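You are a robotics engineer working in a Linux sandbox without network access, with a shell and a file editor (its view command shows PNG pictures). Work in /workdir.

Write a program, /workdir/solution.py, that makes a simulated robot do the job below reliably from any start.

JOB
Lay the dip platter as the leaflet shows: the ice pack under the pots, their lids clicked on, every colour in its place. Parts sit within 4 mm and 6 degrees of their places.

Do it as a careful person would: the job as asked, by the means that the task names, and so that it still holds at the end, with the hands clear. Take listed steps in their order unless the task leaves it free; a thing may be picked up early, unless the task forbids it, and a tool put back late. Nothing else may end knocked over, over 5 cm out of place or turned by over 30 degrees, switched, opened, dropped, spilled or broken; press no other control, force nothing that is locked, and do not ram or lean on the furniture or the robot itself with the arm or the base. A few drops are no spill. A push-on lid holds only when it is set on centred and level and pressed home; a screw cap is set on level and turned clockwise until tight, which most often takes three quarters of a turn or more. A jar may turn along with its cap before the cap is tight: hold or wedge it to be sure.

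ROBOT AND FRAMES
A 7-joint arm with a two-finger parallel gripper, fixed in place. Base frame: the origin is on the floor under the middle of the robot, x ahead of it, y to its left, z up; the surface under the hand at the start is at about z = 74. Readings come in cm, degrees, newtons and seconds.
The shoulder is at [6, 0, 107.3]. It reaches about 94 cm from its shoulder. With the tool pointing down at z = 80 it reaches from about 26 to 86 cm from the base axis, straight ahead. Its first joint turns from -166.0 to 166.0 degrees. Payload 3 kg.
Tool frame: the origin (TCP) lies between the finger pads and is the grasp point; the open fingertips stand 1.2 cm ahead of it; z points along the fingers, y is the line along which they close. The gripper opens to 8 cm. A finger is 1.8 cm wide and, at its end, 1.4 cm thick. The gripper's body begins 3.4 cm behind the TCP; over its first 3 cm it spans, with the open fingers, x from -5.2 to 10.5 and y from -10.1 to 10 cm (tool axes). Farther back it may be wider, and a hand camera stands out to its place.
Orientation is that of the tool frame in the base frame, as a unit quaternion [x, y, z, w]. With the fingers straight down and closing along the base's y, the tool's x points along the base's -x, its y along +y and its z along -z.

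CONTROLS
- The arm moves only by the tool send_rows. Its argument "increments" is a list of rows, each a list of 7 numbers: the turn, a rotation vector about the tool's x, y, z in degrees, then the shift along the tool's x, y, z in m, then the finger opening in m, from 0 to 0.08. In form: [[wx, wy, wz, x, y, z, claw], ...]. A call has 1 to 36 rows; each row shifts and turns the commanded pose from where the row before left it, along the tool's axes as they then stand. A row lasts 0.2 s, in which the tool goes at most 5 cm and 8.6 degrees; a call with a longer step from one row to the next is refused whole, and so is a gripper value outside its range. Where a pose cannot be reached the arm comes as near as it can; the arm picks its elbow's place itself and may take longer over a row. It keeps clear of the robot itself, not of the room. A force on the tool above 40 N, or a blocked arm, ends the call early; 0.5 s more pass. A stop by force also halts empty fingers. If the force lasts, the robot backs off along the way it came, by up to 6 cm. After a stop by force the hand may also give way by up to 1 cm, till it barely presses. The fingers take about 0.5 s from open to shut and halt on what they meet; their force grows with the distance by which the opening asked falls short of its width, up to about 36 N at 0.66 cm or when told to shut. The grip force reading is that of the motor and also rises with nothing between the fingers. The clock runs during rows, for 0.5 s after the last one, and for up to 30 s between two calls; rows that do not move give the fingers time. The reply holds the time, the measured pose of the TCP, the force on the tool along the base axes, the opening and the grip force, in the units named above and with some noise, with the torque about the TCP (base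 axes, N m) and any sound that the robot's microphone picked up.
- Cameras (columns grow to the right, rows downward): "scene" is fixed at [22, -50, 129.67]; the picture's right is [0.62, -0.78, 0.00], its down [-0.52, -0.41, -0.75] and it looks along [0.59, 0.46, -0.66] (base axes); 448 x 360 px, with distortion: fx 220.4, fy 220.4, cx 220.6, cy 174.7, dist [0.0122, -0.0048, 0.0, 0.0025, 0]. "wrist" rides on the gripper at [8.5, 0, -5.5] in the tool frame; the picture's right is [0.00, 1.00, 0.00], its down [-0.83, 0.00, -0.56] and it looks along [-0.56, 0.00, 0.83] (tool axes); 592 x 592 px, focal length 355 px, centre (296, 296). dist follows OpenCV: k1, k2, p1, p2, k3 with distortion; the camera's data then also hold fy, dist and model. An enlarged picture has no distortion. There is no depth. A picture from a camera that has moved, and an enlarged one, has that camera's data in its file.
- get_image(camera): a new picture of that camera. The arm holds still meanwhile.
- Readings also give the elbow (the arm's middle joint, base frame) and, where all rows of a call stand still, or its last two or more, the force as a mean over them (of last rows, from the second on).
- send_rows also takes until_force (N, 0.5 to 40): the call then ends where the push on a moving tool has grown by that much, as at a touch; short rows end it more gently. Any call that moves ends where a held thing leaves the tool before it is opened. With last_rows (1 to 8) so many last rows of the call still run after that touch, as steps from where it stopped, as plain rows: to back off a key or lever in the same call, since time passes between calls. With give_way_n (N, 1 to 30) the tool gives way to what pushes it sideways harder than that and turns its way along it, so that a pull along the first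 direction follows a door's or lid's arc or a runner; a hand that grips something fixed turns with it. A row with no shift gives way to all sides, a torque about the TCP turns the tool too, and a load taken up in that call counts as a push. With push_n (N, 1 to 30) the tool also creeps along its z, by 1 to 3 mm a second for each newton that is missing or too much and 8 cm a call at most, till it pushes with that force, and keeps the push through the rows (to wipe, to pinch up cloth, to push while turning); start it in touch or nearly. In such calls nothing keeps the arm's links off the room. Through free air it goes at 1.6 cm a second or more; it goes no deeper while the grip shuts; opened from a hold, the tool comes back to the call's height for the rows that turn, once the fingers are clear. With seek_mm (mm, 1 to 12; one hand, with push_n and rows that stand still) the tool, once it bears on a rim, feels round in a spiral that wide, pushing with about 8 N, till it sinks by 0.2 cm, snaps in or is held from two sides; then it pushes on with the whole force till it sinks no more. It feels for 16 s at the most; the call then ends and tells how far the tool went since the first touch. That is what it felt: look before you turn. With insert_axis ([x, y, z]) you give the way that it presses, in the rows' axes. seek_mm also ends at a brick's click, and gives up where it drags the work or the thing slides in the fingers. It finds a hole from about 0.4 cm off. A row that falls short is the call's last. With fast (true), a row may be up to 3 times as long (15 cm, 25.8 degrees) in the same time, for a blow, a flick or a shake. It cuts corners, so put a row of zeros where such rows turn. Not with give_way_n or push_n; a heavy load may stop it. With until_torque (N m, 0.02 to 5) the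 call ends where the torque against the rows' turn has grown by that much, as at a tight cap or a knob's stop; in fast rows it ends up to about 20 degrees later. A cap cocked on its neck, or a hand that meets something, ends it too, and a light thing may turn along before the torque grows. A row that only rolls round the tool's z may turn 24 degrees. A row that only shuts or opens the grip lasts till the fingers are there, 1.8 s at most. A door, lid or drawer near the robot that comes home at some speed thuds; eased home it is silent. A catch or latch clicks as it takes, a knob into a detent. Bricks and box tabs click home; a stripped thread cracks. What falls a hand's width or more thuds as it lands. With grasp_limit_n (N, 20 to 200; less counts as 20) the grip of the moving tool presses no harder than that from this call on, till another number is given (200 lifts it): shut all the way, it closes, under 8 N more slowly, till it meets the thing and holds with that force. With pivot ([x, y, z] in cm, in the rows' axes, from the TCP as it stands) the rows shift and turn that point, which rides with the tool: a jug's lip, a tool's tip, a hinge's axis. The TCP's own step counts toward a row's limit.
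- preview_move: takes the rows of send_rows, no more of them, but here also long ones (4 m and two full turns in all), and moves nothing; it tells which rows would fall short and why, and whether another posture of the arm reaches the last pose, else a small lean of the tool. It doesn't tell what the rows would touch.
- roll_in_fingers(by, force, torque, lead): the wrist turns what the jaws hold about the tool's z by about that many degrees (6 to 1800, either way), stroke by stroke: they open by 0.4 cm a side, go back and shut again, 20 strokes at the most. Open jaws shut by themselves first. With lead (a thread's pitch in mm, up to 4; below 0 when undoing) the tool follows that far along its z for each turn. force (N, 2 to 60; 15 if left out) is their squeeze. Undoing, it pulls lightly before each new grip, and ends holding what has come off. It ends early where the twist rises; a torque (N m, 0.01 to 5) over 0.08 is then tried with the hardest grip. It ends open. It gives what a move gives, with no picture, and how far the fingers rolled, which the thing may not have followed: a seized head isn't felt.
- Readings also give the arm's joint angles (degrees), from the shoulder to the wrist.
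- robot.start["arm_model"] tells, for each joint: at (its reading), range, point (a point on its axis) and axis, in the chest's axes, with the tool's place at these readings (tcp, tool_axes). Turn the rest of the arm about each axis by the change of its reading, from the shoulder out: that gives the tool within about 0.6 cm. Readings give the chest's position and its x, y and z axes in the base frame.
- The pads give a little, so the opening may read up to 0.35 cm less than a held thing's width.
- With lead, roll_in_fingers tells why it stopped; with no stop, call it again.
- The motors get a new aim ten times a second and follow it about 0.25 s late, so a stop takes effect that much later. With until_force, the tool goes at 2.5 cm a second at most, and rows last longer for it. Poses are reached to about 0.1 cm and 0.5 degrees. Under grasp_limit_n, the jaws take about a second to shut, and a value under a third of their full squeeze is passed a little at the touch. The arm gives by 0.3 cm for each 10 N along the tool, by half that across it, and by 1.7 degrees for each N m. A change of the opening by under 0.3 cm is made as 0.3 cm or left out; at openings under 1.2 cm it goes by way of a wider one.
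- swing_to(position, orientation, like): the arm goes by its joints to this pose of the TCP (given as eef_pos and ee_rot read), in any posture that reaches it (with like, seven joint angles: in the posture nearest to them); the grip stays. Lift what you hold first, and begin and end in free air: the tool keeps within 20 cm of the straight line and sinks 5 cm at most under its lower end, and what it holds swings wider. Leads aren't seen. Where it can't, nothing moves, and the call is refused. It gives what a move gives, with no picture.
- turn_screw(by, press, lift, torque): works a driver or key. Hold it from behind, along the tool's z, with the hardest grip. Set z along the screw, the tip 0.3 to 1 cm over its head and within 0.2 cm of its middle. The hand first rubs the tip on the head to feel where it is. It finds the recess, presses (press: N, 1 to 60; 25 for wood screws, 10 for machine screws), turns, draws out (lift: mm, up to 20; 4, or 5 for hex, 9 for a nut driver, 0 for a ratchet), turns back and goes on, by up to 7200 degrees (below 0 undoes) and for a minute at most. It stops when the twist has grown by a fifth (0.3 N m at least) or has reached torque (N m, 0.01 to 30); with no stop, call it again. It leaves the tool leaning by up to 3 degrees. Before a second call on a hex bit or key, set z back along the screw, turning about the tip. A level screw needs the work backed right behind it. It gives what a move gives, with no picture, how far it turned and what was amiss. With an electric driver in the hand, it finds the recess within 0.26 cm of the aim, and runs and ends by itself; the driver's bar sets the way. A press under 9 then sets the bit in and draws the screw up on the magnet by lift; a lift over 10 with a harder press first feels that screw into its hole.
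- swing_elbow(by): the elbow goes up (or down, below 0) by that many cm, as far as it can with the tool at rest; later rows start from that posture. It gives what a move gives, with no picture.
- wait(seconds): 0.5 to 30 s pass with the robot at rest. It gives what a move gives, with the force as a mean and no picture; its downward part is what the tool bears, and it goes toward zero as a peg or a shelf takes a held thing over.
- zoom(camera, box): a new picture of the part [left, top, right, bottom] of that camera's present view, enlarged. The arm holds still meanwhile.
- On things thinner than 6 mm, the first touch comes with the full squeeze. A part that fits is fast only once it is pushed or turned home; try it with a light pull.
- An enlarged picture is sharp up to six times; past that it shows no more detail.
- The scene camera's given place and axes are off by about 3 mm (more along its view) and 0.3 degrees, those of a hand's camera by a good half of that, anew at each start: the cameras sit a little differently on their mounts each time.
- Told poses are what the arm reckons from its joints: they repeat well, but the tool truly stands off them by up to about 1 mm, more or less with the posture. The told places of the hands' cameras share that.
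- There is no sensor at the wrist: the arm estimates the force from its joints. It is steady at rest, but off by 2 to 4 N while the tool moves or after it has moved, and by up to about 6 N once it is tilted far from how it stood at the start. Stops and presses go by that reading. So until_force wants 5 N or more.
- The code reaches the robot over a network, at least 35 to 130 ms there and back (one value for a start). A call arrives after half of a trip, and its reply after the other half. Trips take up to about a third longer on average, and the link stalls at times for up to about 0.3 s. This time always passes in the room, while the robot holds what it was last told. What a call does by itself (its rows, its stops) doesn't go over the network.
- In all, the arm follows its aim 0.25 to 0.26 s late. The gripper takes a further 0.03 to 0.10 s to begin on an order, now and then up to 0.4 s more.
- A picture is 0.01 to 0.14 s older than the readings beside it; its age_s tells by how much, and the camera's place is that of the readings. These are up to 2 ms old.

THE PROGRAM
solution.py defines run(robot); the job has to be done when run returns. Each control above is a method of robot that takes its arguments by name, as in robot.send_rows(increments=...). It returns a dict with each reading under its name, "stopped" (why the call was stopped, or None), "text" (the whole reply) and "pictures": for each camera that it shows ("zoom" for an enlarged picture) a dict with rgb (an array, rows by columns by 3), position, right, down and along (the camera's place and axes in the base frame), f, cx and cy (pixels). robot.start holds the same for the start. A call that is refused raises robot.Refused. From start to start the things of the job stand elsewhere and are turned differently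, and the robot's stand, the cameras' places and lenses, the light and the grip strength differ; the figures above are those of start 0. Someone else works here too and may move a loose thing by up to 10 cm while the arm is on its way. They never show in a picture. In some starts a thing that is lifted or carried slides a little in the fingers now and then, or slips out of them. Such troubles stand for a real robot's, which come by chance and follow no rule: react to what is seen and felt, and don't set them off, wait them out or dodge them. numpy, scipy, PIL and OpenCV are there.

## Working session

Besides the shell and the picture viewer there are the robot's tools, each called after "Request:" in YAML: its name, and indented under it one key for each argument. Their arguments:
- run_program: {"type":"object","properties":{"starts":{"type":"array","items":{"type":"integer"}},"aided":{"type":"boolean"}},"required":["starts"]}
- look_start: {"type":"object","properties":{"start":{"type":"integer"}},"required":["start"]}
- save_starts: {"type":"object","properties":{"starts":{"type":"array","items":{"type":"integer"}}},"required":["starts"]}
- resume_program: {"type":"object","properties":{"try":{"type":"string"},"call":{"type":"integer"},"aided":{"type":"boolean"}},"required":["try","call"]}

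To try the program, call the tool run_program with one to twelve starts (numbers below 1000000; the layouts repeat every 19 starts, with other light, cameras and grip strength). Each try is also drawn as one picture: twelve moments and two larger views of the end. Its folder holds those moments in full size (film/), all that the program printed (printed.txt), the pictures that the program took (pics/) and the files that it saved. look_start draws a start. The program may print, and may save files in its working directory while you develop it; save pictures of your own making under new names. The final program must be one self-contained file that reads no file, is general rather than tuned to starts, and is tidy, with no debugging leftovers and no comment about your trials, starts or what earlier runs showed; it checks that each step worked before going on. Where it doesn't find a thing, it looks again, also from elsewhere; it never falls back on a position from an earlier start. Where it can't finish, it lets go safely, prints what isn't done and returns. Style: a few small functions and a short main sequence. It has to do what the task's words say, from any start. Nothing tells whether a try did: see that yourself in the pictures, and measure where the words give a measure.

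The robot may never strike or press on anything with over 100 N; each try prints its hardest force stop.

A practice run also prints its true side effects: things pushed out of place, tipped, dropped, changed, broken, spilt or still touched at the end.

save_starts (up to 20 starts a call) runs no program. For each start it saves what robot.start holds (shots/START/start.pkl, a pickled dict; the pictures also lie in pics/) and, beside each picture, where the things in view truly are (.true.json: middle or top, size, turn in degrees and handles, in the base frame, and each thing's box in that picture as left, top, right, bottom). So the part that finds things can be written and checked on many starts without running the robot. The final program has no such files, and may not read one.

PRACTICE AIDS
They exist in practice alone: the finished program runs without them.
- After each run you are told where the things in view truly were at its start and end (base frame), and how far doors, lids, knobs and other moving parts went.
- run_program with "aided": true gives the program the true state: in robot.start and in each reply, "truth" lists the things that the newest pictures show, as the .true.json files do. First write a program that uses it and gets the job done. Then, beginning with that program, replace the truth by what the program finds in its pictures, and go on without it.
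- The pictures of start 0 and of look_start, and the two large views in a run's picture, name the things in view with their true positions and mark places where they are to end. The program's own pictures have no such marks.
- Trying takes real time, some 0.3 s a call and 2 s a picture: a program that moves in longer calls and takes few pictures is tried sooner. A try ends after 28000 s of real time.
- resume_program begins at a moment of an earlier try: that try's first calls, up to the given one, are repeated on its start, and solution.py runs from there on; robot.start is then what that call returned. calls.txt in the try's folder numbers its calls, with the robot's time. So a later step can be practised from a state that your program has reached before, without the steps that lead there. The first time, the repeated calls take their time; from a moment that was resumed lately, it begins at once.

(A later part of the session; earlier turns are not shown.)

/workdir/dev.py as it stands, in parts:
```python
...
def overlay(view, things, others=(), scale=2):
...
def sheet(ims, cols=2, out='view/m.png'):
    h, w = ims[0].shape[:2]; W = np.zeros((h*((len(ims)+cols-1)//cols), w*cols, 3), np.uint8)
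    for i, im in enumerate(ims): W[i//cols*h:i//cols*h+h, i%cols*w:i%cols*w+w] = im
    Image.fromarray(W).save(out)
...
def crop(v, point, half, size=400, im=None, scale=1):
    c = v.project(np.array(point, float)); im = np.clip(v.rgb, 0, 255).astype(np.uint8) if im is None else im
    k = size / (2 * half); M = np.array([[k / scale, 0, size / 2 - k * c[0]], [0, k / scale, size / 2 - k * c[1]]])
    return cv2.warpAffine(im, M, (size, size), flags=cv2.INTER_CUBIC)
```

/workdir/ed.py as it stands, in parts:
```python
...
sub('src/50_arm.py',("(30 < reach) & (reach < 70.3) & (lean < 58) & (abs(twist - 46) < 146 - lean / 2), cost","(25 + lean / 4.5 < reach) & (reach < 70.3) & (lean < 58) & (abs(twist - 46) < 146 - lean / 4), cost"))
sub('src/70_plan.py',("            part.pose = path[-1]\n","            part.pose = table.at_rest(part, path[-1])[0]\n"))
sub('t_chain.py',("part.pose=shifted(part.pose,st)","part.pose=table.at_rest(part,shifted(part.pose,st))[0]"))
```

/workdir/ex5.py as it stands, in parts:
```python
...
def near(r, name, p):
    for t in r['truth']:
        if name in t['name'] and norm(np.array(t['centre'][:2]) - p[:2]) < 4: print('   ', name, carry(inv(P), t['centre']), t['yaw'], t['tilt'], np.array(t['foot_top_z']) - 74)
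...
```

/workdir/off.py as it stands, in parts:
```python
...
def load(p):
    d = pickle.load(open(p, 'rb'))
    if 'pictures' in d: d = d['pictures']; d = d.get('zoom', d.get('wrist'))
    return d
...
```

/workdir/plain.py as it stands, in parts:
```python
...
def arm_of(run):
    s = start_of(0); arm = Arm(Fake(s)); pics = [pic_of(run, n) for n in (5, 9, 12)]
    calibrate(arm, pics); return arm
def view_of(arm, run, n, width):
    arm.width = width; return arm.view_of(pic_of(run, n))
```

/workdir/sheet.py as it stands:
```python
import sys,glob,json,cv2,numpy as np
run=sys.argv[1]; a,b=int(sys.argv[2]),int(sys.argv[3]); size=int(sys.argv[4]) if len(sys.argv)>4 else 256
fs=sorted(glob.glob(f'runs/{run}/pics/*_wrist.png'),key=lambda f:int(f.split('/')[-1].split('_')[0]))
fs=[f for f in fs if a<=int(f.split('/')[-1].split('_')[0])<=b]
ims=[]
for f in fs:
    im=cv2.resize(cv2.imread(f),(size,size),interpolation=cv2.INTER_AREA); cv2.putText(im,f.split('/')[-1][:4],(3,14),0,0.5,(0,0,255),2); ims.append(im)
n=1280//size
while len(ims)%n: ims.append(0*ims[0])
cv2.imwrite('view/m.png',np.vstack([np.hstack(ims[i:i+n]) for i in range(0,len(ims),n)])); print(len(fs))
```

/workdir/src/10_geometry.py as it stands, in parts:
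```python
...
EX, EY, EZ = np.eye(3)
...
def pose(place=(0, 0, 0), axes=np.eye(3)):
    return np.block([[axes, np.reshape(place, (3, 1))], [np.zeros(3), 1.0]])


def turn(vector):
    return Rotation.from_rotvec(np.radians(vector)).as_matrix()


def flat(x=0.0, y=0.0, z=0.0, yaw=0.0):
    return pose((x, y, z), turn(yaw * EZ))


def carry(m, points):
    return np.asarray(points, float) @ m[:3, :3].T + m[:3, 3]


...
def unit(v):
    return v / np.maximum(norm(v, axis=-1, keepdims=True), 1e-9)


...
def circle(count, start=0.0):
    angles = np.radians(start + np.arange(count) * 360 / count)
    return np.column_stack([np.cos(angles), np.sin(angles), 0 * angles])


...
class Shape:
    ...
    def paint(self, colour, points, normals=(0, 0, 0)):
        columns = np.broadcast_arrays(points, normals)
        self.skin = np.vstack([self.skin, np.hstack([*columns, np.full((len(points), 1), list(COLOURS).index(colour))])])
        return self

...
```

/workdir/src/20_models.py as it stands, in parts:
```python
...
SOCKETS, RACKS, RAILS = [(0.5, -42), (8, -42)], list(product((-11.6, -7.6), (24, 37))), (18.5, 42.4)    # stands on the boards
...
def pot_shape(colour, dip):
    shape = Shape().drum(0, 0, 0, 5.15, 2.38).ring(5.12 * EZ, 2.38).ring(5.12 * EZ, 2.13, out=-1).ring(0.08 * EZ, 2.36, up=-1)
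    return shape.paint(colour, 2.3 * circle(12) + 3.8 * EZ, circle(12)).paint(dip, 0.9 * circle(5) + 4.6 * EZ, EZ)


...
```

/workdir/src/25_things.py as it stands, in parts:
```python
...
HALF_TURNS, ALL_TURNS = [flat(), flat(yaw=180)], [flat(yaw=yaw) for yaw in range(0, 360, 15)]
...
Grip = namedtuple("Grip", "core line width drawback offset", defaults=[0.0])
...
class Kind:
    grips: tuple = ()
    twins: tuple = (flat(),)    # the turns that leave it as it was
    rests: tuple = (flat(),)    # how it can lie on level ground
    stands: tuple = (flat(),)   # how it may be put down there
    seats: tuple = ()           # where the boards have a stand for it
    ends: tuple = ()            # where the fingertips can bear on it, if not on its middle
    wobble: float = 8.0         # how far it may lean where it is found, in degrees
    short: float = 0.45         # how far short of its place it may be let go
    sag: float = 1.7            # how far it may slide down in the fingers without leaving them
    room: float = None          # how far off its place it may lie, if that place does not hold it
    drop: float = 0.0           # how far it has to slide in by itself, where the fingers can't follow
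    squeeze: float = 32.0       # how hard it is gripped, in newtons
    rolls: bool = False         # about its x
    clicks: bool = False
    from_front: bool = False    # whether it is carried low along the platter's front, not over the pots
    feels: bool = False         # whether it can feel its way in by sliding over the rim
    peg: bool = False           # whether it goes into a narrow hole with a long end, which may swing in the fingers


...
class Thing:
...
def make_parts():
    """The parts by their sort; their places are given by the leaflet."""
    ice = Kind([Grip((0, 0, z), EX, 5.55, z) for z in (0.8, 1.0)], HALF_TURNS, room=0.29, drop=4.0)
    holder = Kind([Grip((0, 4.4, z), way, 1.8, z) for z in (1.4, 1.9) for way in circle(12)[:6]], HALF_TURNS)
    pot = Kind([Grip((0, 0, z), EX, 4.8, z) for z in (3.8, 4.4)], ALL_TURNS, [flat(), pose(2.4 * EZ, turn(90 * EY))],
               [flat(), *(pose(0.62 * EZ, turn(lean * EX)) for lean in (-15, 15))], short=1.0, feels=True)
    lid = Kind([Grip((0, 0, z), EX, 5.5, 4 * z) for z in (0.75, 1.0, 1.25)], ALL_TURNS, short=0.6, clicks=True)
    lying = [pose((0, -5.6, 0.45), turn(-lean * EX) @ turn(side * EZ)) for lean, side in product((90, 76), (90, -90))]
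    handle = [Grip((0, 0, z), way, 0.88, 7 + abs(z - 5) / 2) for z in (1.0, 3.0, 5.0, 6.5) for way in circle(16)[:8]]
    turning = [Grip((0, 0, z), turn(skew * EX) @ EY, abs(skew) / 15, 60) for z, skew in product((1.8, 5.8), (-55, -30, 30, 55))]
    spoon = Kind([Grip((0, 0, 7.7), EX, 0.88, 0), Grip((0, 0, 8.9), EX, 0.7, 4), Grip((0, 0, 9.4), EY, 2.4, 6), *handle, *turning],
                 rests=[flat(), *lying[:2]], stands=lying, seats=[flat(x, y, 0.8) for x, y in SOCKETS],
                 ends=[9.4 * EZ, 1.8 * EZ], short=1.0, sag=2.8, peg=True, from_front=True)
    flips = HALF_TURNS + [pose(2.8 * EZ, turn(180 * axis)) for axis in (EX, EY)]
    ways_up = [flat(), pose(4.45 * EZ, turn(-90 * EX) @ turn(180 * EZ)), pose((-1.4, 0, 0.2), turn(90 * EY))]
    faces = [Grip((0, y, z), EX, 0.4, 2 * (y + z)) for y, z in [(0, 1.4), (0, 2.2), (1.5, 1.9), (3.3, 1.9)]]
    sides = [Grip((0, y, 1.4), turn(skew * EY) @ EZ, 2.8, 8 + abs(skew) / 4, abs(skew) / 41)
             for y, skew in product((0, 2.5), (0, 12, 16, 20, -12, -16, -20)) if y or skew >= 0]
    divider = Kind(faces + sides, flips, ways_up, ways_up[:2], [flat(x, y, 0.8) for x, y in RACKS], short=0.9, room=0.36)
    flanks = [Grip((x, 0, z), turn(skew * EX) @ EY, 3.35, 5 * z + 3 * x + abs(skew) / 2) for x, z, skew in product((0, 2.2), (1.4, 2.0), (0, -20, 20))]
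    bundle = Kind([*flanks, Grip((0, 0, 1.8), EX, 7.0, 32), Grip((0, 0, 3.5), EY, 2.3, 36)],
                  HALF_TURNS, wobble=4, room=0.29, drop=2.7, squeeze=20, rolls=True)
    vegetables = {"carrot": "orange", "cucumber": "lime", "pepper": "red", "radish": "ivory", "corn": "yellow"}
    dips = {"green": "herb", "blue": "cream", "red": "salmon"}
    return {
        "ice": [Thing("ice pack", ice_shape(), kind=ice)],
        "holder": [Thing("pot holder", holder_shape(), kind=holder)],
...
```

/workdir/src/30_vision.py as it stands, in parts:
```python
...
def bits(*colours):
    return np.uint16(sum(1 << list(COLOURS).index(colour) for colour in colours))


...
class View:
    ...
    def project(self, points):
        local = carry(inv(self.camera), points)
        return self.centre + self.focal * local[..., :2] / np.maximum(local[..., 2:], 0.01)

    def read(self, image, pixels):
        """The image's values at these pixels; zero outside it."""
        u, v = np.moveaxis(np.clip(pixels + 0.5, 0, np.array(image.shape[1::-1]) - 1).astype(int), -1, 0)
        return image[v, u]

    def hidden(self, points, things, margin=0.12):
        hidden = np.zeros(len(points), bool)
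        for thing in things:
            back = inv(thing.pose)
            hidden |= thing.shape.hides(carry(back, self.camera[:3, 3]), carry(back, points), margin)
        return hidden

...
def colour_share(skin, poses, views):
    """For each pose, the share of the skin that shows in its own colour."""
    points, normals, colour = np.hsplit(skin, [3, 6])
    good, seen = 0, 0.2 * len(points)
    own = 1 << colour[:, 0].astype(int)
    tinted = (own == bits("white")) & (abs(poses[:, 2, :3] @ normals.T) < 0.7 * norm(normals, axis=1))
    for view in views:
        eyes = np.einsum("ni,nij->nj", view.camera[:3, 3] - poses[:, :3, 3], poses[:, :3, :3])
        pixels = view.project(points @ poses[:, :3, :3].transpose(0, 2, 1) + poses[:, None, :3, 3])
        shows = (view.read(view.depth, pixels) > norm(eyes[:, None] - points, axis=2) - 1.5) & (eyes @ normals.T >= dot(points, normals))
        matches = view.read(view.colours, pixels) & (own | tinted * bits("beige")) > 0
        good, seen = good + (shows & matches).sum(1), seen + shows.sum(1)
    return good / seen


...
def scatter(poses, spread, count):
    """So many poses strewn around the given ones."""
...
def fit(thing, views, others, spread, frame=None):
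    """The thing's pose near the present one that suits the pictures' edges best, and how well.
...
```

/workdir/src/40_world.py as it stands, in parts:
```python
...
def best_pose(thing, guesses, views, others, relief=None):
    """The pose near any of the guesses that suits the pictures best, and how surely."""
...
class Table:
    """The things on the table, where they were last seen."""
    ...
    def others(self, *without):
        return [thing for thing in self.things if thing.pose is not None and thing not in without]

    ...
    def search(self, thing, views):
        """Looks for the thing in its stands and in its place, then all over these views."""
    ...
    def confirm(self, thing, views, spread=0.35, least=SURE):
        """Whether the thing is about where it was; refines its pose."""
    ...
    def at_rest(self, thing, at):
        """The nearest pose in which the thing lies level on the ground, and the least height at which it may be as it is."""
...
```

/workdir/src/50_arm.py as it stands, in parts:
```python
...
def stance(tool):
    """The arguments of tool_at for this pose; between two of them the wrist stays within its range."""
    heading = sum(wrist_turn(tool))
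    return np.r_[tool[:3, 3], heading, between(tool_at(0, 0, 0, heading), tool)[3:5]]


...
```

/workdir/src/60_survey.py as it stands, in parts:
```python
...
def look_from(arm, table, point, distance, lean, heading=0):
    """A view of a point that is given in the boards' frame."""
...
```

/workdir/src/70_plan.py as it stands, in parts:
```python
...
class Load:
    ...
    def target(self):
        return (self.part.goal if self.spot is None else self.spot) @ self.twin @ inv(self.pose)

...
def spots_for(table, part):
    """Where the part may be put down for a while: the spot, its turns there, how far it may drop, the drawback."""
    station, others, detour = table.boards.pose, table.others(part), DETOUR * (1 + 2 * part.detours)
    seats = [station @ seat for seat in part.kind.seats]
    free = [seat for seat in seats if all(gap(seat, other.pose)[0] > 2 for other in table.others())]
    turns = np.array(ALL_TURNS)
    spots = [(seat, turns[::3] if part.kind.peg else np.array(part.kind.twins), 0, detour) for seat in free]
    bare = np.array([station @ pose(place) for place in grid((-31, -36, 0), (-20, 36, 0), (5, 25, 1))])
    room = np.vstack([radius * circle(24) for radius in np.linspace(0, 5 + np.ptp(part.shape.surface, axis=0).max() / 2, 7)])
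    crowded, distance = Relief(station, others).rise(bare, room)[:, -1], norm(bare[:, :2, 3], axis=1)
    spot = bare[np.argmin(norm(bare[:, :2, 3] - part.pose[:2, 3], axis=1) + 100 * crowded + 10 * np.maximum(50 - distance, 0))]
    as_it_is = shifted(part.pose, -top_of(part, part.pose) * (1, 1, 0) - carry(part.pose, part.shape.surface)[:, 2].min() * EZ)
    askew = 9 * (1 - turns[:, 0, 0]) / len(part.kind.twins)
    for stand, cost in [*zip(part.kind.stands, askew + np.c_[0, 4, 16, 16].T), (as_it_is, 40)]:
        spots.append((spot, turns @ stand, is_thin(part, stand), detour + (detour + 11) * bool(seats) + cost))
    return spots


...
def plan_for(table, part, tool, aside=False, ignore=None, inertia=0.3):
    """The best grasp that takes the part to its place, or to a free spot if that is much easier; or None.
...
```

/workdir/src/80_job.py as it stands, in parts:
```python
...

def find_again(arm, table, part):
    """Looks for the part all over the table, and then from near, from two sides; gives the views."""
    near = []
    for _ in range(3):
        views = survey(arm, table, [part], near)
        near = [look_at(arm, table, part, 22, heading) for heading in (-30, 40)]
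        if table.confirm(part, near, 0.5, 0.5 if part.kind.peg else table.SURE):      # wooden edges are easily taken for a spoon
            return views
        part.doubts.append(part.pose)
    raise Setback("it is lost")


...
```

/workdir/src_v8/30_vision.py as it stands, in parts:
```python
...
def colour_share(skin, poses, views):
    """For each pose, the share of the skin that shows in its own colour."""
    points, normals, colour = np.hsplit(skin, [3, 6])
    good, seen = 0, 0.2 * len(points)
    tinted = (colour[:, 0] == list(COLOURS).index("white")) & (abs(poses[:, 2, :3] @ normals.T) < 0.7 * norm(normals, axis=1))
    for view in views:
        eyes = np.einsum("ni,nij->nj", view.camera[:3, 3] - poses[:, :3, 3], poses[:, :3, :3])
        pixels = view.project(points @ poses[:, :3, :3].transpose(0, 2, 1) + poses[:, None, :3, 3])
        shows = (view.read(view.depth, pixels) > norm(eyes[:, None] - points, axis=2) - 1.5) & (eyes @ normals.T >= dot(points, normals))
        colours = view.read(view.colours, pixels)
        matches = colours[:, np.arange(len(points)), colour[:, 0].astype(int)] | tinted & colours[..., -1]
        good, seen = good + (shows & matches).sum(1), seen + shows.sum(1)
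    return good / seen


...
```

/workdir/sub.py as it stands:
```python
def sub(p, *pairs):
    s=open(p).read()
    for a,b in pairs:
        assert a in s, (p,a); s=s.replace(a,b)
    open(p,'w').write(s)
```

Request:
run_program:
  starts: [505,506,507,508,509,510]

```text
start 505: the program ran to its end; ended at 1049 s after 498 calls; force stops 0; side effects: none; picture: runs/047_start505/film.png
truly, at the start (base frame, cm): bamboo platter middle [68.1, 20.5, 76.4], turned -90.0 degrees; ice pack middle [66.7, 51.0, 75.7], turned -90.0 degrees; pot holder middle [75.5, 51.0, 77.2], turned -90.0 degrees; blue dip pot middle [75.9, 0.0, 77.4], turned -90.0 degrees; green dip pot middle [75.9, -7.5, 77.4], turned -90.0 degrees; red dip pot middle [78.6, -14.9, 77.4], turned 116.0 degrees; dip spoon middle [76.1, -21.5, 80.4], turned -90.0 degrees; dip spoon middle [68.6, -21.5, 80.4], turned -90.0 degrees; white divider middle [60.5, 57.5, 76.2], turned -90.0 degrees; white divider middle [60.5, 44.5, 76.2], turned -90.0 degrees; white divider middle [56.5, 57.5, 76.2], turned -90.0 degrees; white divider middle [56.5, 44.5, 76.2], turned -90.0 degrees; carrot bundle middle [45.1, -8.6, 75.7], turned -37.0 degrees; cucumber bundle middle [58.7, -21.0, 76.5], turned -90.0 degrees; red pepper bundle middle [47.2, -18.3, 75.7], turned -144.0 degrees; white radish bundle middle [58.7, 1.0, 76.5], turned -90.0 degrees
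truly, at the end (base frame, cm): 
ice pack: it slipped out of the fingers
green pot: it slipped out of the fingers
green pot: it is not where it was put
Not finished: the green pot is lost. Not laid: green pot, lid, lid, lid, spoon, spoon, divider, divider, divider, divider, carrot bundle, cucumber bundle, pepper bundle, radish bundle, corn bundle.

start 506: the program ran to its end; ended at 970 s after 572 calls; force stops 0; side effects: none; picture: runs/047_start506/film.png
truly, at the start (base frame, cm): bamboo platter middle [68.1, 5.5, 76.4], turned -90.0 degrees; ice pack middle [66.7, 36.0, 75.7], turned -90.0 degrees; pot holder middle [75.5, 36.0, 77.2], turned -90.0 degrees; blue dip pot middle [75.4, -13.6, 77.4], turned -140.0 degrees; green dip pot middle [75.9, -22.5, 77.4], turned -90.0 degrees; red dip pot middle [77.8, -30.4, 77.4], turned -30.0 degrees; dip spoon middle [76.1, -36.5, 80.4], turned -90.0 degrees; dip spoon middle [68.6, -36.5, 80.4], turned -90.0 degrees; white divider middle [60.5, 42.5, 76.2], turned -90.0 degrees; white divider middle [60.5, 29.5, 76.2], turned -90.0 degrees; white divider middle [56.5, 42.5, 76.2], turned -90.0 degrees; white divider middle [56.5, 29.5, 76.2], turned -90.0 degrees; carrot bundle middle [58.7, -25.0, 76.5], turned -90.0 degrees; cucumber bundle middle [59.2, -37.7, 76.5], turned -2.0 degrees; red pepper bundle middle [46.1, -21.1, 75.7], turned -70.0 degrees; white radish bundle middle [58.7, -14.0, 76.5], turned -90.0 degrees
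truly, at the end (base frame, cm): bamboo platter middle [68.1, 5.5, 76.4], turned -90.0 degrees; pot holder middle [73.3, 5.5, 79.4], turned -90.0 degrees; blue dip pot middle [73.1, 5.5, 79.2], turned -21.0 degrees; green dip pot middle [73.1, 14.3, 79.2], turned -89.0 degrees; red dip pot middle [73.4, -3.2, 79.2], turned -5.0 degrees; dip spoon middle [73.3, 1.1, 82.2], turned -90.0 degrees; dip spoon middle [73.3, 9.9, 82.2], turned -90.0 degrees; white divider middle [63.5, 8.2, 76.2], turned -180.0 degrees; white divider middle [63.6, 13.5, 76.2], turned -180.0 degrees; white divider middle [63.6, -2.4, 76.2], turned -180.0 degrees; white divider middle [63.5, 2.9, 76.2], turned -180.0 degrees; carrot bundle middle [63.4, 16.1, 76.5], turned -90.0 degrees; cucumber bundle middle [63.3, 10.9, 76.5], turned 91.0 degrees; red pepper bundle middle [63.5, 5.6, 76.5], turned -90.0 degrees; white radish bundle middle [63.5, 0.2, 76.6], turned -90.0 degrees; baby corn bundle middle [63.5, -5.0, 76.6], turned -88.0 degrees
The platter is laid.

start 507: the program ran to its end; ended at 1001 s after 582 calls; force stops 0; side effects: none; picture: runs/047_start507/film.png
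truly, at the start (base frame, cm): bamboo platter middle [68.1, 15.5, 76.4], turned -90.0 degrees; ice pack middle [66.7, 46.0, 75.7], turned -90.0 degrees; pot holder middle [75.5, 46.0, 77.2], turned -90.0 degrees; blue dip pot middle [75.9, -5.0, 77.4], turned -90.0 degrees; green dip pot middle [75.9, -12.5, 77.4], turned -90.0 degrees; red dip pot middle [75.9, -20.0, 77.4], turned -90.0 degrees; dip spoon middle [76.1, -26.5, 80.4], turned -90.0 degrees; dip spoon middle [68.6, -26.5, 80.4], turned -90.0 degrees; white divider middle [60.5, 52.5, 76.2], turned -90.0 degrees; white divider middle [60.5, 39.5, 76.2], turned -90.0 degrees; white divider middle [56.5, 52.5, 76.2], turned -90.0 degrees; white divider middle [56.5, 39.5, 76.2], turned -90.0 degrees; carrot bundle middle [40.4, -15.7, 75.7], turned -122.0 degrees; cucumber bundle middle [58.7, -26.0, 76.5], turned -90.0 degrees; red pepper bundle middle [43.0, -26.4, 75.7], turned 50.0 degrees; white radish bundle middle [58.7, -4.0, 76.5], turned -90.0 degrees
truly, at the end (base frame, cm): bamboo platter middle [68.1, 15.5, 76.4], turned -90.0 degrees; ice pack middle [73.2, 15.5, 75.7], turned -89.0 degrees; pot holder middle [73.2, 15.4, 79.4], turned -90.0 degrees; blue dip pot middle [73.1, 15.6, 79.2], turned -75.0 degrees; green dip pot middle [73.1, 24.2, 79.2], turned -86.0 degrees; red dip pot middle [73.2, 6.7, 79.2], turned 39.0 degrees; dip spoon middle [73.2, 19.8, 82.2], turned -90.0 degrees; dip spoon middle [73.2, 10.9, 82.2], turned -90.0 degrees; white divider middle [63.4, 23.5, 76.2], turned 180.0 degrees; white divider middle [63.4, 18.1, 76.2], turned 180.0 degrees; white divider middle [63.5, 7.6, 76.2], turned 180.0 degrees; white divider middle [63.5, 12.9, 76.2], turned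 180.0 degrees; carrot bundle middle [63.5, 26.1, 76.5], turned -90.0 degrees; cucumber bundle middle [63.6, 20.8, 76.5], turned -90.0 degrees; red pepper bundle middle [63.5, 15.5, 76.6], turned 90.0 degrees; white radish bundle middle [63.6, 10.3, 76.6], turned -90.0 degrees
The platter is laid.

start 508: the program ran to its end; ended at 955 s after 580 calls; force stops 0; side effects: none; picture: runs/047_start508/film.png
truly, at the start (base frame, cm): bamboo platter middle [68.1, 10.5, 76.4], turned -90.0 degrees; ice pack middle [66.7, 41.0, 75.7], turned -90.0 degrees; pot holder middle [75.5, 41.0, 77.2], turned -90.0 degrees; blue dip pot middle [75.9, -10.0, 77.4], turned -90.0 degrees; green dip pot middle [75.9, -17.5, 77.4], turned -90.0 degrees; red dip pot middle [77.8, -25.7, 77.4], turned -104.0 degrees; dip spoon middle [76.1, -31.5, 80.4], turned -90.0 degrees; dip spoon middle [68.6, -31.5, 80.4], turned -90.0 degrees; white divider middle [60.5, 47.5, 76.2], turned -90.0 degrees; white divider middle [60.5, 34.5, 76.2], turned -90.0 degrees; white divider middle [56.5, 47.5, 76.2], turned -90.0 degrees; white divider middle [56.5, 34.5, 76.2], turned -90.0 degrees; carrot bundle middle [55.9, -22.9, 76.5], turned -3.0 degrees; cucumber bundle middle [60.5, -32.3, 76.5], turned -8.0 degrees; red pepper bundle middle [58.7, -14.5, 76.5], turned -90.0 degrees; white radish bundle middle [58.7, -9.0, 76.5], turned -90.0 degrees
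truly, at the end (base frame, cm): bamboo platter middle [68.1, 10.5, 76.4], turned -90.0 degrees; ice pack middle [73.2, 10.6, 75.7], turned -90.0 degrees; pot holder middle [73.3, 10.4, 79.4], turned -90.0 degrees; blue dip pot middle [73.3, 10.5, 79.2], turned -74.0 degrees; green dip pot middle [73.4, 19.3, 79.2], turned -91.0 degrees; red dip pot middle [73.4, 1.6, 79.2], turned 59.0 degrees; dip spoon middle [73.3, 14.8, 82.2], turned -90.0 degrees; dip spoon middle [73.2, 5.9, 82.2], turned -90.0 degrees; white divider middle [63.5, 18.5, 76.2], turned 180.0 degrees; white divider middle [63.5, 13.1, 76.2], turned 180.0 degrees; white divider middle [63.5, 2.5, 76.2], turned 180.0 degrees; white divider middle [63.5, 7.8, 76.2], turned 180.0 degrees; carrot bundle middle [63.5, 20.9, 76.5], turned 90.0 degrees; cucumber bundle middle [63.7, 15.8, 76.5], turned 90.0 degrees; red pepper bundle middle [63.7, 10.5, 76.5], turned -90.0 degrees; white radish bundle middle [63.5, 5.2, 76.6], turned -90.0 degrees
The platter is laid.

start 509: the program ran to its end; ended at 1182 s after 728 calls; force stops 0; side effects: none; picture: runs/047_start509/film.png
truly, at the start (base frame, cm): bamboo platter middle [68.1, 10.5, 76.4], turned -90.0 degrees; ice pack middle [66.7, 41.0, 75.7], turned -90.0 degrees; pot holder middle [75.5, 41.0, 77.2], turned -90.0 degrees; blue dip pot middle [75.9, -10.0, 77.4], turned -90.0 degrees; green dip pot middle [81.8, -17.8, 77.0], turned -124.0 degrees; red dip pot middle [75.9, -25.0, 77.4], turned -90.0 degrees; dip spoon middle [76.1, -31.5, 80.4], turned -90.0 degrees; dip spoon middle [68.6, -31.5, 80.4], turned -90.0 degrees; white divider middle [60.5, 47.5, 76.2], turned -90.0 degrees; white divider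 middle [60.5, 34.5, 76.2], turned -90.0 degrees; white divider middle [56.5, 47.5, 76.2], turned -90.0 degrees; white divider middle [56.5, 34.5, 76.2], turned -90.0 degrees; carrot bundle middle [58.7, -20.0, 76.5], turned -90.0 degrees; cucumber bundle middle [46.4, -28.0, 75.7], turned 102.0 degrees; red pepper bundle middle [44.4, -19.4, 75.7], turned -53.0 degrees; white radish bundle middle [58.7, -9.0, 76.5], turned -90.0 degrees
truly, at the end (base frame, cm): bamboo platter middle [68.1, 10.5, 76.4], turned -90.0 degrees; ice pack middle [73.1, 10.4, 75.7], turned -90.0 degrees; pot holder middle [73.2, 10.4, 79.4], turned -90.0 degrees; blue dip pot middle [73.3, 10.3, 79.2], turned -81.0 degrees; green dip pot middle [73.3, 19.1, 79.2], turned -60.0 degrees; red dip pot middle [73.4, 1.8, 79.2], turned 64.0 degrees; dip spoon middle [73.2, 5.9, 82.2], turned -90.0 degrees; dip spoon middle [73.2, 14.8, 82.2], turned -90.0 degrees; white divider middle [63.5, 18.4, 76.2], turned -180.0 degrees; white divider middle [63.4, 13.1, 76.2], turned -180.0 degrees; white divider middle [63.5, 2.6, 76.2], turned -180.0 degrees; white divider middle [63.5, 7.9, 76.2], turned -180.0 degrees; carrot bundle middle [63.7, 21.0, 76.5], turned -90.0 degrees; cucumber bundle middle [63.6, 15.8, 76.5], turned 90.0 degrees; red pepper bundle middle [63.6, 10.5, 76.5], turned -90.0 degrees; white radish bundle middle [63.4, 5.2, 76.6], turned -90.0 degrees
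corn bundle: it is not where it was
corn bundle: it is not where it was put
The platter is laid.

start 510: the program ran to its end; ended at 1467 s after 842 calls; force stops 0; side effects: none; picture: runs/047_start510/film.png
truly, at the start (base frame, cm): bamboo platter middle [68.1, 15.5, 76.4], turned -90.0 degrees; ice pack middle [66.7, 46.0, 75.7], turned -90.0 degrees; pot holder middle [75.5, 46.0, 77.2], turned -90.0 degrees; blue dip pot middle [75.9, -5.0, 77.4], turned -90.0 degrees; green dip pot middle [79.3, -11.5, 77.4], turned -176.0 degrees; red dip pot middle [81.9, -22.1, 77.0], turned 123.0 degrees; dip spoon middle [76.1, -26.5, 80.4], turned -90.0 degrees; dip spoon middle [68.6, -26.5, 80.4], turned -90.0 degrees; white divider middle [60.5, 39.5, 76.2], turned -90.0 degrees; white divider middle [56.5, 39.5, 76.2], turned -90.0 degrees; carrot bundle middle [43.9, -21.2, 75.7], turned -148.0 degrees; cucumber bundle middle [58.7, -26.0, 76.5], turned -90.0 degrees; red pepper bundle middle [48.3, -11.8, 75.7], turned 77.0 degrees; white radish bundle middle [58.7, -4.0, 76.5], turned -90.0 degrees; baby corn bundle middle [58.7, -20.5, 76.5], turned -90.0 degrees; clear pot lid middle [67.6, -5.0, 75.5], turned -90.0 degrees
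truly, at the end (base frame, cm): bamboo platter middle [68.1, 15.5, 76.4], turned -90.0 degrees; ice pack middle [73.1, 15.5, 75.7], turned -91.0 degrees; pot holder middle [73.0, 15.6, 79.4], turned -90.0 degrees; blue dip pot middle [72.9, 15.7, 79.2], turned -113.0 degrees; green dip pot middle [72.8, 24.5, 79.2], turned -168.0 degrees; red dip pot middle [72.9, 6.8, 79.2], turned -168.0 degrees; dip spoon middle [72.9, 11.2, 82.2], turned -90.0 degrees; dip spoon middle [72.9, 19.9, 82.2], turned -90.0 degrees; white divider middle [63.5, 23.5, 76.2], turned -180.0 degrees; white divider middle [63.4, 18.2, 76.2], turned 0.0 degrees; white divider middle [63.4, 7.6, 76.2], turned 180.0 degrees; white divider middle [63.5, 12.9, 76.2], turned 180.0 degrees; carrot bundle middle [63.6, 26.2, 76.5], turned -90.0 degrees; cucumber bundle middle [63.5, 20.9, 76.5], turned -90.0 degrees; red pepper bundle middle [63.5, 15.6, 76.5], turned 90.0 degrees; white radish bundle middle [63.5, 10.3, 76.6], turned -90.0 degrees
divider: it does not go in
divider: it is not where it was put
divider: the fingers did not close on it
The platter is laid.
```

```bash
cd /workdir && ls runs/047_start505/pics | grep wrist.png | sort -n | sed 's/_wrist.png//' | tr '\n' ' '; python sheet.py 047_start505 195 300 256
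```

```text
000 005 009 012 019 023 028 034 039 044 049 055 060 067 077 081 086 091 096 100 105 110 115 119 127 133 141 153 161 166 174 179 186 192 199 204 209 216 224 229 234 244 248 252 256 261 265 270 274 279 283 289 296 303 310 315 319 323 330 334 340 344 348 352 356 360 366 370 374 378 382 387 394 398 402 406 410 414 420 424 428 432 436 440 446 450 454 458 462 466 473 477 481 485 489 493 499 503 507 511 515 519 525 529 533 537 541 545 19
```

View /workdir/view/m.png

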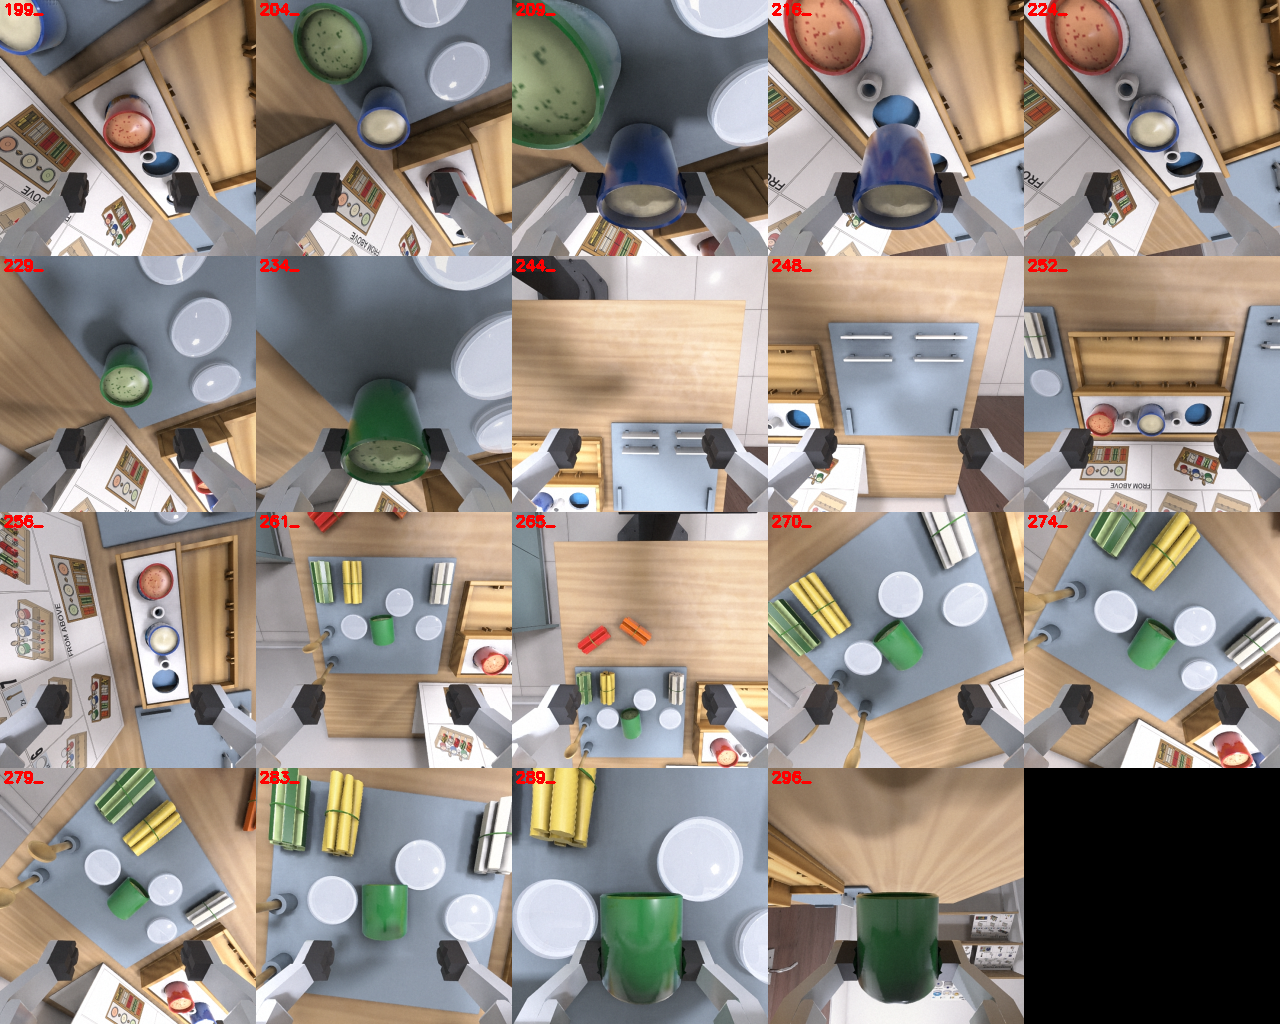

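```bash
cd /workdir && python sheet.py 047_start505 300 336 256
```

```text
7
```

View /workdir/view/m.png

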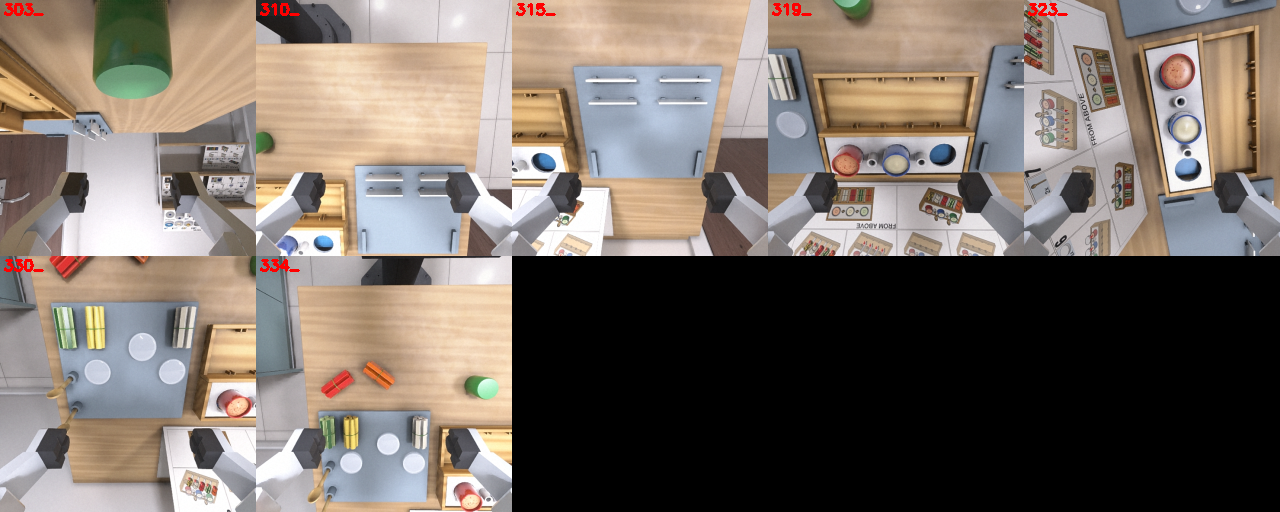

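```bash
cd /workdir && cp -r src src_v11 && python - <<'E'
exec(open('sub.py').read())
sub('src/20_models.py',
('''    return shape.paint(colour, 2.3 * circle(12) + 3.8 * EZ, circle(12)).paint(dip, 0.9 * circle(5) + 4.6 * EZ, EZ)''',
 '''    shape.paint(colour, 2.3 * circle(12) + 3.8 * EZ, circle(12)).paint(colour, 0.9 * circle(5), -EZ)
    return shape.paint(dip, 0.9 * circle(5) + 4.6 * EZ, EZ)'''))
sub('src/25_things.py',
('''    stands: tuple = (flat(),)   # how it may be put down there
''','''    stands: tuple = ((flat(), 0),)      # how it may be put down there, and the drawback
'''),
('''    pot = Kind([Grip((0, 0, z), EX, 4.8, z) for z in (3.8, 4.4)], ALL_TURNS, [flat(), pose(2.4 * EZ, turn(90 * EY))],
               [flat(), *(pose(0.62 * EZ, turn(lean * EX)) for lean in (-15, 15))], short=1.0, feels=True)
''','''    leaning, on_side, upturned = pose(0.62 * EZ, turn(-15 * EX)), pose((0, 2.6, 2.4), turn(90 * EX)), pose(5.15 * EZ, turn(180 * EX))
    pot = Kind([Grip((0, 0, z), EX, 4.8, drawback) for z, drawback in [(3.8, 0), (4.4, 0.6), (2.6, 4), (1.3, 8)]], ALL_TURNS,
               [flat(), upturned, on_side], [(flat(), 0), (leaning, 4), (on_side, 40)], short=1.0, feels=True)
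'''),
('stands=lying,','stands=list(zip(lying, (0, 4, 16, 16))),'),
('ways_up, ways_up[:2], [flat(x, y, 0.8) for x, y in RACKS], short','ways_up, list(zip(ways_up, (0, 4))), [flat(x, y, 0.8) for x, y in RACKS], short'))
sub('src/70_plan.py',
('''[*zip(part.kind.stands, askew + np.c_[0, 4, 16, 16].T), (as_it_is, 40)]:''','''[*((stand, cost + askew) for stand, cost in part.kind.stands), (as_it_is, 40 + 35 * part.detours)]:'''))
sub('src/80_job.py',
('''def find_again(arm, table, part):''','''def find_mouth(arm, table, pot, views):
    """Sees which way round a fallen pot lies: its own colour shows at its base and not in its mouth."""
    middle, axis = pose(pot.shape.surface.mean(0)), pot.pose[:3, 2] @ table.boards.pose[:3, :3]
    heading = (np.degrees(np.arctan2(axis[1], axis[0])) + 70) % 180 - 70
    end_on, votes = look_from(arm, table, (inv(table.boards.pose) @ pot.pose @ middle)[:3, 3], 24, 10, heading), 0
    for view, end in product([*views, end_on], (-1, 1)):
        points = carry(pot.pose @ middle, 0.5 * circle(6) + 2.1 * end * EZ)
        facing, pixels = unit(view.camera[:3, 3] - points) @ pot.pose[:3, 2] * end, view.project(points)
        shows = view.read(view.free, pixels) & ~view.hidden(points, table.others(pot))
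        votes += np.where(view.read(view.colours, pixels) >> int(pot.shape.skin[0, 6]) & 1, -end, end) @ (shows * np.maximum(facing - 0.35, 0))
    if votes < 0:
        pot.pose = pot.pose @ middle @ pose(axes=turn(180 * EX)) @ inv(middle)


def find_again(arm, table, part):'''),
('''are easily taken for a spoon
            return views''','''are easily taken for a spoon
            if part in table.parts["pots"] and part.pose[2, 2] < 0.7:
                find_mouth(arm, table, part, views + near)
            return views'''))
E
cat > t_mouth.py <<'E'
from plain import *
run='047_start505'; arm=arm_of(run); V=lambda ns,w=8.0:[view_of(arm,run,n,w) for n in ns]
_j=judged; J=[]
def judged(*a):
    r=_j(*a); J.append(round(float(r[1]),2)); return r
import dev; dev.judged=judged
tb=Table(); tb.boards.pose=flat(68.1,20.5,74); first=V([19,23,28,34,39,44]); tb.boards.pose,_=fit(tb.boards,first[1:],[],(0.5,0.5,0.3,0.01,0.01,0.6))
tb.search(tb.platter,first); tb.search(tb.leaflet,first); pot=tb.parts['pots'][0]; S=tb.boards.pose
pot.base=tb.platter; pot.place=flat(5,8.8,2.6); pot.pose=S@flat(6,-26,8); pot.misses=[pose()]
for t in tb.parts['lids']: tb.search(t,V([261,265]))
def show(s): print(s,J[-6:],(inv(S)@pot.pose)[:3,3],pot.pose[:3,2]); J.clear()
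def plan():
    l=plan_for(tb,pot,arm.pose); print('  plan',l and (l.spot is not None,round(l.cost),stance(l.grasp)[3:].round(),stance(l.target)[3:].round(),(l.target@l.pose)[:3,2])); return l
vs=V([244,248,252,256,261,265]); print(tb.search(pot,vs)); show('search'); near=V([270,274]); print(tb.confirm(pot,near,0.5)); show('confirm')
dev.look_from=lambda *a: near[0]
for k in range(2):
    find_mouth(arm,tb,pot,vs+near); show('mouth'); 
    if k==0: pot.pose=pot.pose@pose(5.15*EZ,turn(180*EX))
plan()
vs=V([310,315,319,323,330,334]); pot.detours=0; print(tb.search(pot,vs)); show('search2'); find_mouth(arm,tb,pot,vs); show('mouth')
for k in range(5):
    l=plan()
    if l.spot is None: break
    pot.pose=tb.at_rest(pot,l.target@l.pose)[0]; pot.detours+=1
E
python t_mouth.py
```

```text
True
search [0.26, 0.32, 0.37, 0.43, 0.48, 0.53] [ -1.47 -30.13   6.2 ] [ 0.28 -0.1  -0.95]
True
confirm [0.45, 0.44] [ -1.3  -30.11   6.71] [ 0.23 -0.11 -0.97]
mouth [] [ -1.3  -30.11   6.71] [ 0.23 -0.11 -0.97]
mouth [] [ -1.3  -30.11   6.71] [ 0.23 -0.11 -0.97]
  plan (True, 54, array([-4., -6., -6.]), array([ 10., -14.,  -1.]), array([ 0.14, -0.21, -0.97]))
True
search2 [0.45, 0.38, 0.4, 0.18, 0.32, 0.43] [-11.24 -44.81   4.48] [ 0.02  0.96 -0.28]
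mouth [] [-11.24 -44.81   4.48] [ 0.02  0.96 -0.28]
  plan (False, 29, array([ 90., -54.,   4.]), array([90., 52.,  0.]), array([0., 0., 1.]))
```

```bash
cd /workdir && cat > t_m2.py <<'E'
exec(open('t_mouth.py').read().split("vs=V([244")[0])
vs=V([261,265,270,274,279,283]); pot.pose=S@pose((2,-29.6,3.2),turn(-90*EY))
for k in range(3): pot.pose,s=fit(pot,vs,tb.others(pot),(.6,.6,.3,5,5,8))
print(s); show('fit'); ims=[crop(v,carry(pot.pose,2.6*EZ),70 if k<2 else 90,300,overlay(v,[pot],tb.others(pot),2),2) for k,v in enumerate(vs)]
print([round(fit(pot,[v],tb.others(pot),[.02]*6)[1],2) for v in vs],[colour_share(pot.shape.skin,pot.pose[None],[v]).round(2)[0] for v in vs])
vs=V([334,303]); pot.pose=S@pose((-20,-9,5.15),turn(180*EY))
pot.pose=best_pose(pot,scatter([pot.pose],(3,3,0,0,0,0),3000),vs[:1],tb.others(pot))[0]
pot.pose,s=fit(pot,vs,tb.others(pot),(.6,.6,.3,1,1,8)); print(s); show('up')
ims+=[crop(v,carry(pot.pose,2.6*EZ),h,300,overlay(v,[pot],tb.others(pot),2),2) for h,v in zip((70,170),vs)]
sheet(ims,4)
E
python t_m2.py
```

```text
0.6465627853360291
fit [0.79, 0.78, 0.77, 0.8, 0.77, 0.73] [  2.1  -30.27   3.03] [-0.99 -0.12  0.01]
[np.float64(0.68), np.float64(0.53), np.float64(0.68), np.float64(0.7), np.float64(0.7), np.float64(0.65)] [np.float64(0.35), np.float64(0.32), np.float64(0.39), np.float64(0.32), np.float64(0.39), np.float64(0.35)]
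0.4656179550189973
up [0.61, 0.25, 0.39, 0.52, 0.51] [-20.3   -5.78   5.64] [ 0.18  0.52 -0.83]
```

View /workdir/view/m.png

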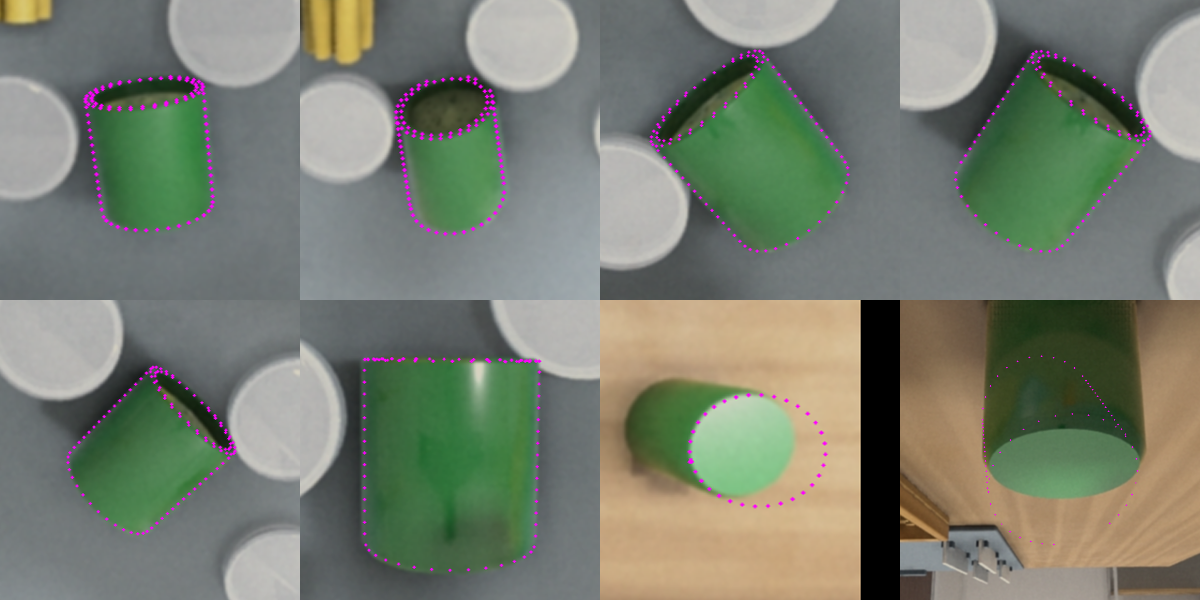

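```bash
cd /workdir && python - <<'E'
exec(open('sub.py').read())
sub('src/30_vision.py',
('''    tinted = (own == bits("white")) & (abs(poses[:, 2, :3] @ normals.T) < 0.7 * norm(normals, axis=1))
''','''    shaded = abs(poses[:, 2, :3] @ normals.T) < 0.7 * norm(normals, axis=1)     # then white looks beige, and a dip only unlike its pot
    wanted = own | bits("beige") * (shaded & (own == bits("white")))
'''),
('''        matches = view.read(view.colours, pixels) & (own | tinted * bits("beige")) > 0
''','''        colours = view.read(view.colours, pixels)
        matches = np.where(shaded & (own != own[0]), colours & own[0] == 0, colours & wanted > 0)
'''))
sub('t_mouth.py',("for t in tb.parts['lids']: tb.search(t,V([261,265]))","""if os.path.exists('t505.pkl'):
    for t,p in zip(tb.things,pickle.load(open('t505.pkl','rb'))): t.pose=p
else:
    for t in tb.loose:
        if t is not pot and t.name!='ice pack': tb.search(t,V([244,248,252,256,261,265]))
    pickle.dump([t.pose for t in tb.things],open('t505.pkl','wb'))
tb.first_views=first; tb.first_finds=[Thing(pot.name,pot.shape,S@flat(7.8,-28,0.8))]"""),("tb.search(tb.platter,first); tb.search(tb.leaflet,first);","os.path.exists('t505.pkl') or (tb.search(tb.platter,first), tb.search(tb.leaflet,first));"))
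E
python t_mouth.py
```

```text
True
search [0.36, 0.38, 0.43, 0.1, 0.38, 0.38] [ 8.13 43.24  3.01] [-0.82 -0.23  0.51]
False
confirm [0.0] [ 8.13 43.24  3.01] [-0.82 -0.23  0.51]
mouth [] [ 8.13 43.24  3.01] [-0.82 -0.23  0.51]
mouth [] [ 8.13 43.24  3.01] [-0.82 -0.23  0.51]
  plan None
False
search2 [0.4, 0.37, 0.18, 0.4, 0.28, 0.29] [ 8.13 43.24  3.01] [-0.82 -0.23  0.51]
mouth [] [ 8.13 43.24  3.01] [-0.82 -0.23  0.51]
  plan NoneTraceback (most recent call last):
  File "/workdir/t_mouth.py", line 29, in <module>
    if l.spot is None: break
       ^^^^^^
AttributeError: 'NoneType' object has no attribute 'spot'
```

```bash
cd /workdir && cat > t_m3.py <<'E'
exec(open('t_mouth.py').read().split("vs=V([244")[0])
print([(t.name,None if t.pose is None else (inv(S)@t.pose)[:3,3].round().tolist()) for t in tb.things[1:]])
E
python t_m3.py
```

```text
[('platter', [-0.0, -0.0, 0.0]), ('leaflet', [15.0, -0.0, 0.0]), ('ice pack', None), ('pot holder', [5.0, -0.0, 4.0]), ('green pot', [6.0, -26.0, 8.0]), ('blue pot', [2.0, -30.0, 3.0]), ('red pot', [-23.0, -38.0, 5.0]), ('lid', [-6.0, -27.0, 1.0]), ('lid', [-1.0, -36.0, 1.0]), ('lid', [-1.0, -21.0, 1.0]), ('spoon', [1.0, -42.0, 1.0]), ('spoon', [8.0, -42.0, 1.0]), ('divider', [-12.0, 37.0, 1.0]), ('divider', [-12.0, 24.0, 1.0]), ('divider', [-8.0, 24.0, 1.0]), ('divider', [-8.0, 37.0, 1.0]), ('carrot bundle', [-23.0, -29.0, -0.0]), ('cucumber bundle', [-9.0, -42.0, 1.0]), ('pepper bundle', [-22.0, -37.0, 4.0]), ('radish bundle', [-9.0, -20.0, 1.0]), ('corn bundle', [-9.0, -36.0, 1.0])]
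```

```bash
cd /workdir && python - <<'E'
exec(open('sub.py').read())
sub('src/30_vision.py',
('''# then white looks beige, and a dip only unlike its pot
    wanted = own | bits("beige") * (shaded & (own == bits("white")))
''','''# then white looks beige, and a dip is too dark to tell
    wanted, telling = own | bits("beige") * (shaded & (own == bits("white"))), ~shaded | (own == own[0])
'''),
('''        colours = view.read(view.colours, pixels)
        matches = np.where(shaded & (own != own[0]), colours & own[0] == 0, colours & wanted > 0)
''','''        shows, matches = shows & telling, view.read(view.colours, pixels) & wanted > 0
'''))
sub('src/20_models.py',
('''    shape.paint(colour, 2.3 * circle(12) + 3.8 * EZ, circle(12)).paint(colour, 0.9 * circle(5), -EZ)
    return shape.paint(dip, 0.9 * circle(5) + 4.6 * EZ, EZ)''','''    shape.paint(colour, 2.3 * circle(15) + 3.8 * EZ, circle(15)).paint(colour, 0.9 * circle(3), -EZ)
    return shape.paint(dip, 0.9 * circle(6) + 4.6 * EZ, EZ)'''))
sub('t_mouth.py',("tb.first_views=first;","""for t,y in zip(tb.parts['pots'][1:],(0,-8.8)): t.pose=tb.parts['holder'][0].pose@flat(0,y*np.sign(tb.parts['holder'][0].pose[1,1]),-1.4)
if not os.path.exists('t505b'): tb.things[19].pose=None; tb.search(tb.things[19],V([261,265])); pickle.dump([t.pose for t in tb.things],open('t505.pkl','wb')); open('t505b','w')
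tb.first_views=first;"""))
E
python t_mouth.py
```

```text
True
search [0.62, 0.52, 0.48, 0.58, 0.59, 0.58] [  2.02 -30.17   3.2 ] [-0.99 -0.13 -0.  ]
True
confirm [0.7, 0.72, 0.65] [  2.07 -30.3    3.2 ] [-0.99 -0.12  0.  ]
mouth [] [  2.07 -30.3    3.2 ] [-0.99 -0.12  0.  ]
mouth [] [  2.07 -30.3    3.2 ] [-0.99 -0.12  0.  ]
  plan (True, 36, array([  7.,   3., -22.]), array([-45.,  37.,  37.]), array([-0.18,  0.18,  0.97]))
False
search2 [0.14, 0.24, 0.19, 0.24, 0.31, 0.24] [  2.07 -30.3    3.2 ] [-0.99 -0.12  0.  ]
mouth [] [  2.07 -30.3    3.2 ] [-0.99 -0.12  0.  ]
  plan (True, 36, array([  7.,   3., -22.]), array([-45.,  37.,  37.]), array([-0.18,  0.18,  0.97]))
  plan (False, -1, array([ 0., -0., -0.]), array([60., -0.,  0.]), array([0., 0., 1.]))
```

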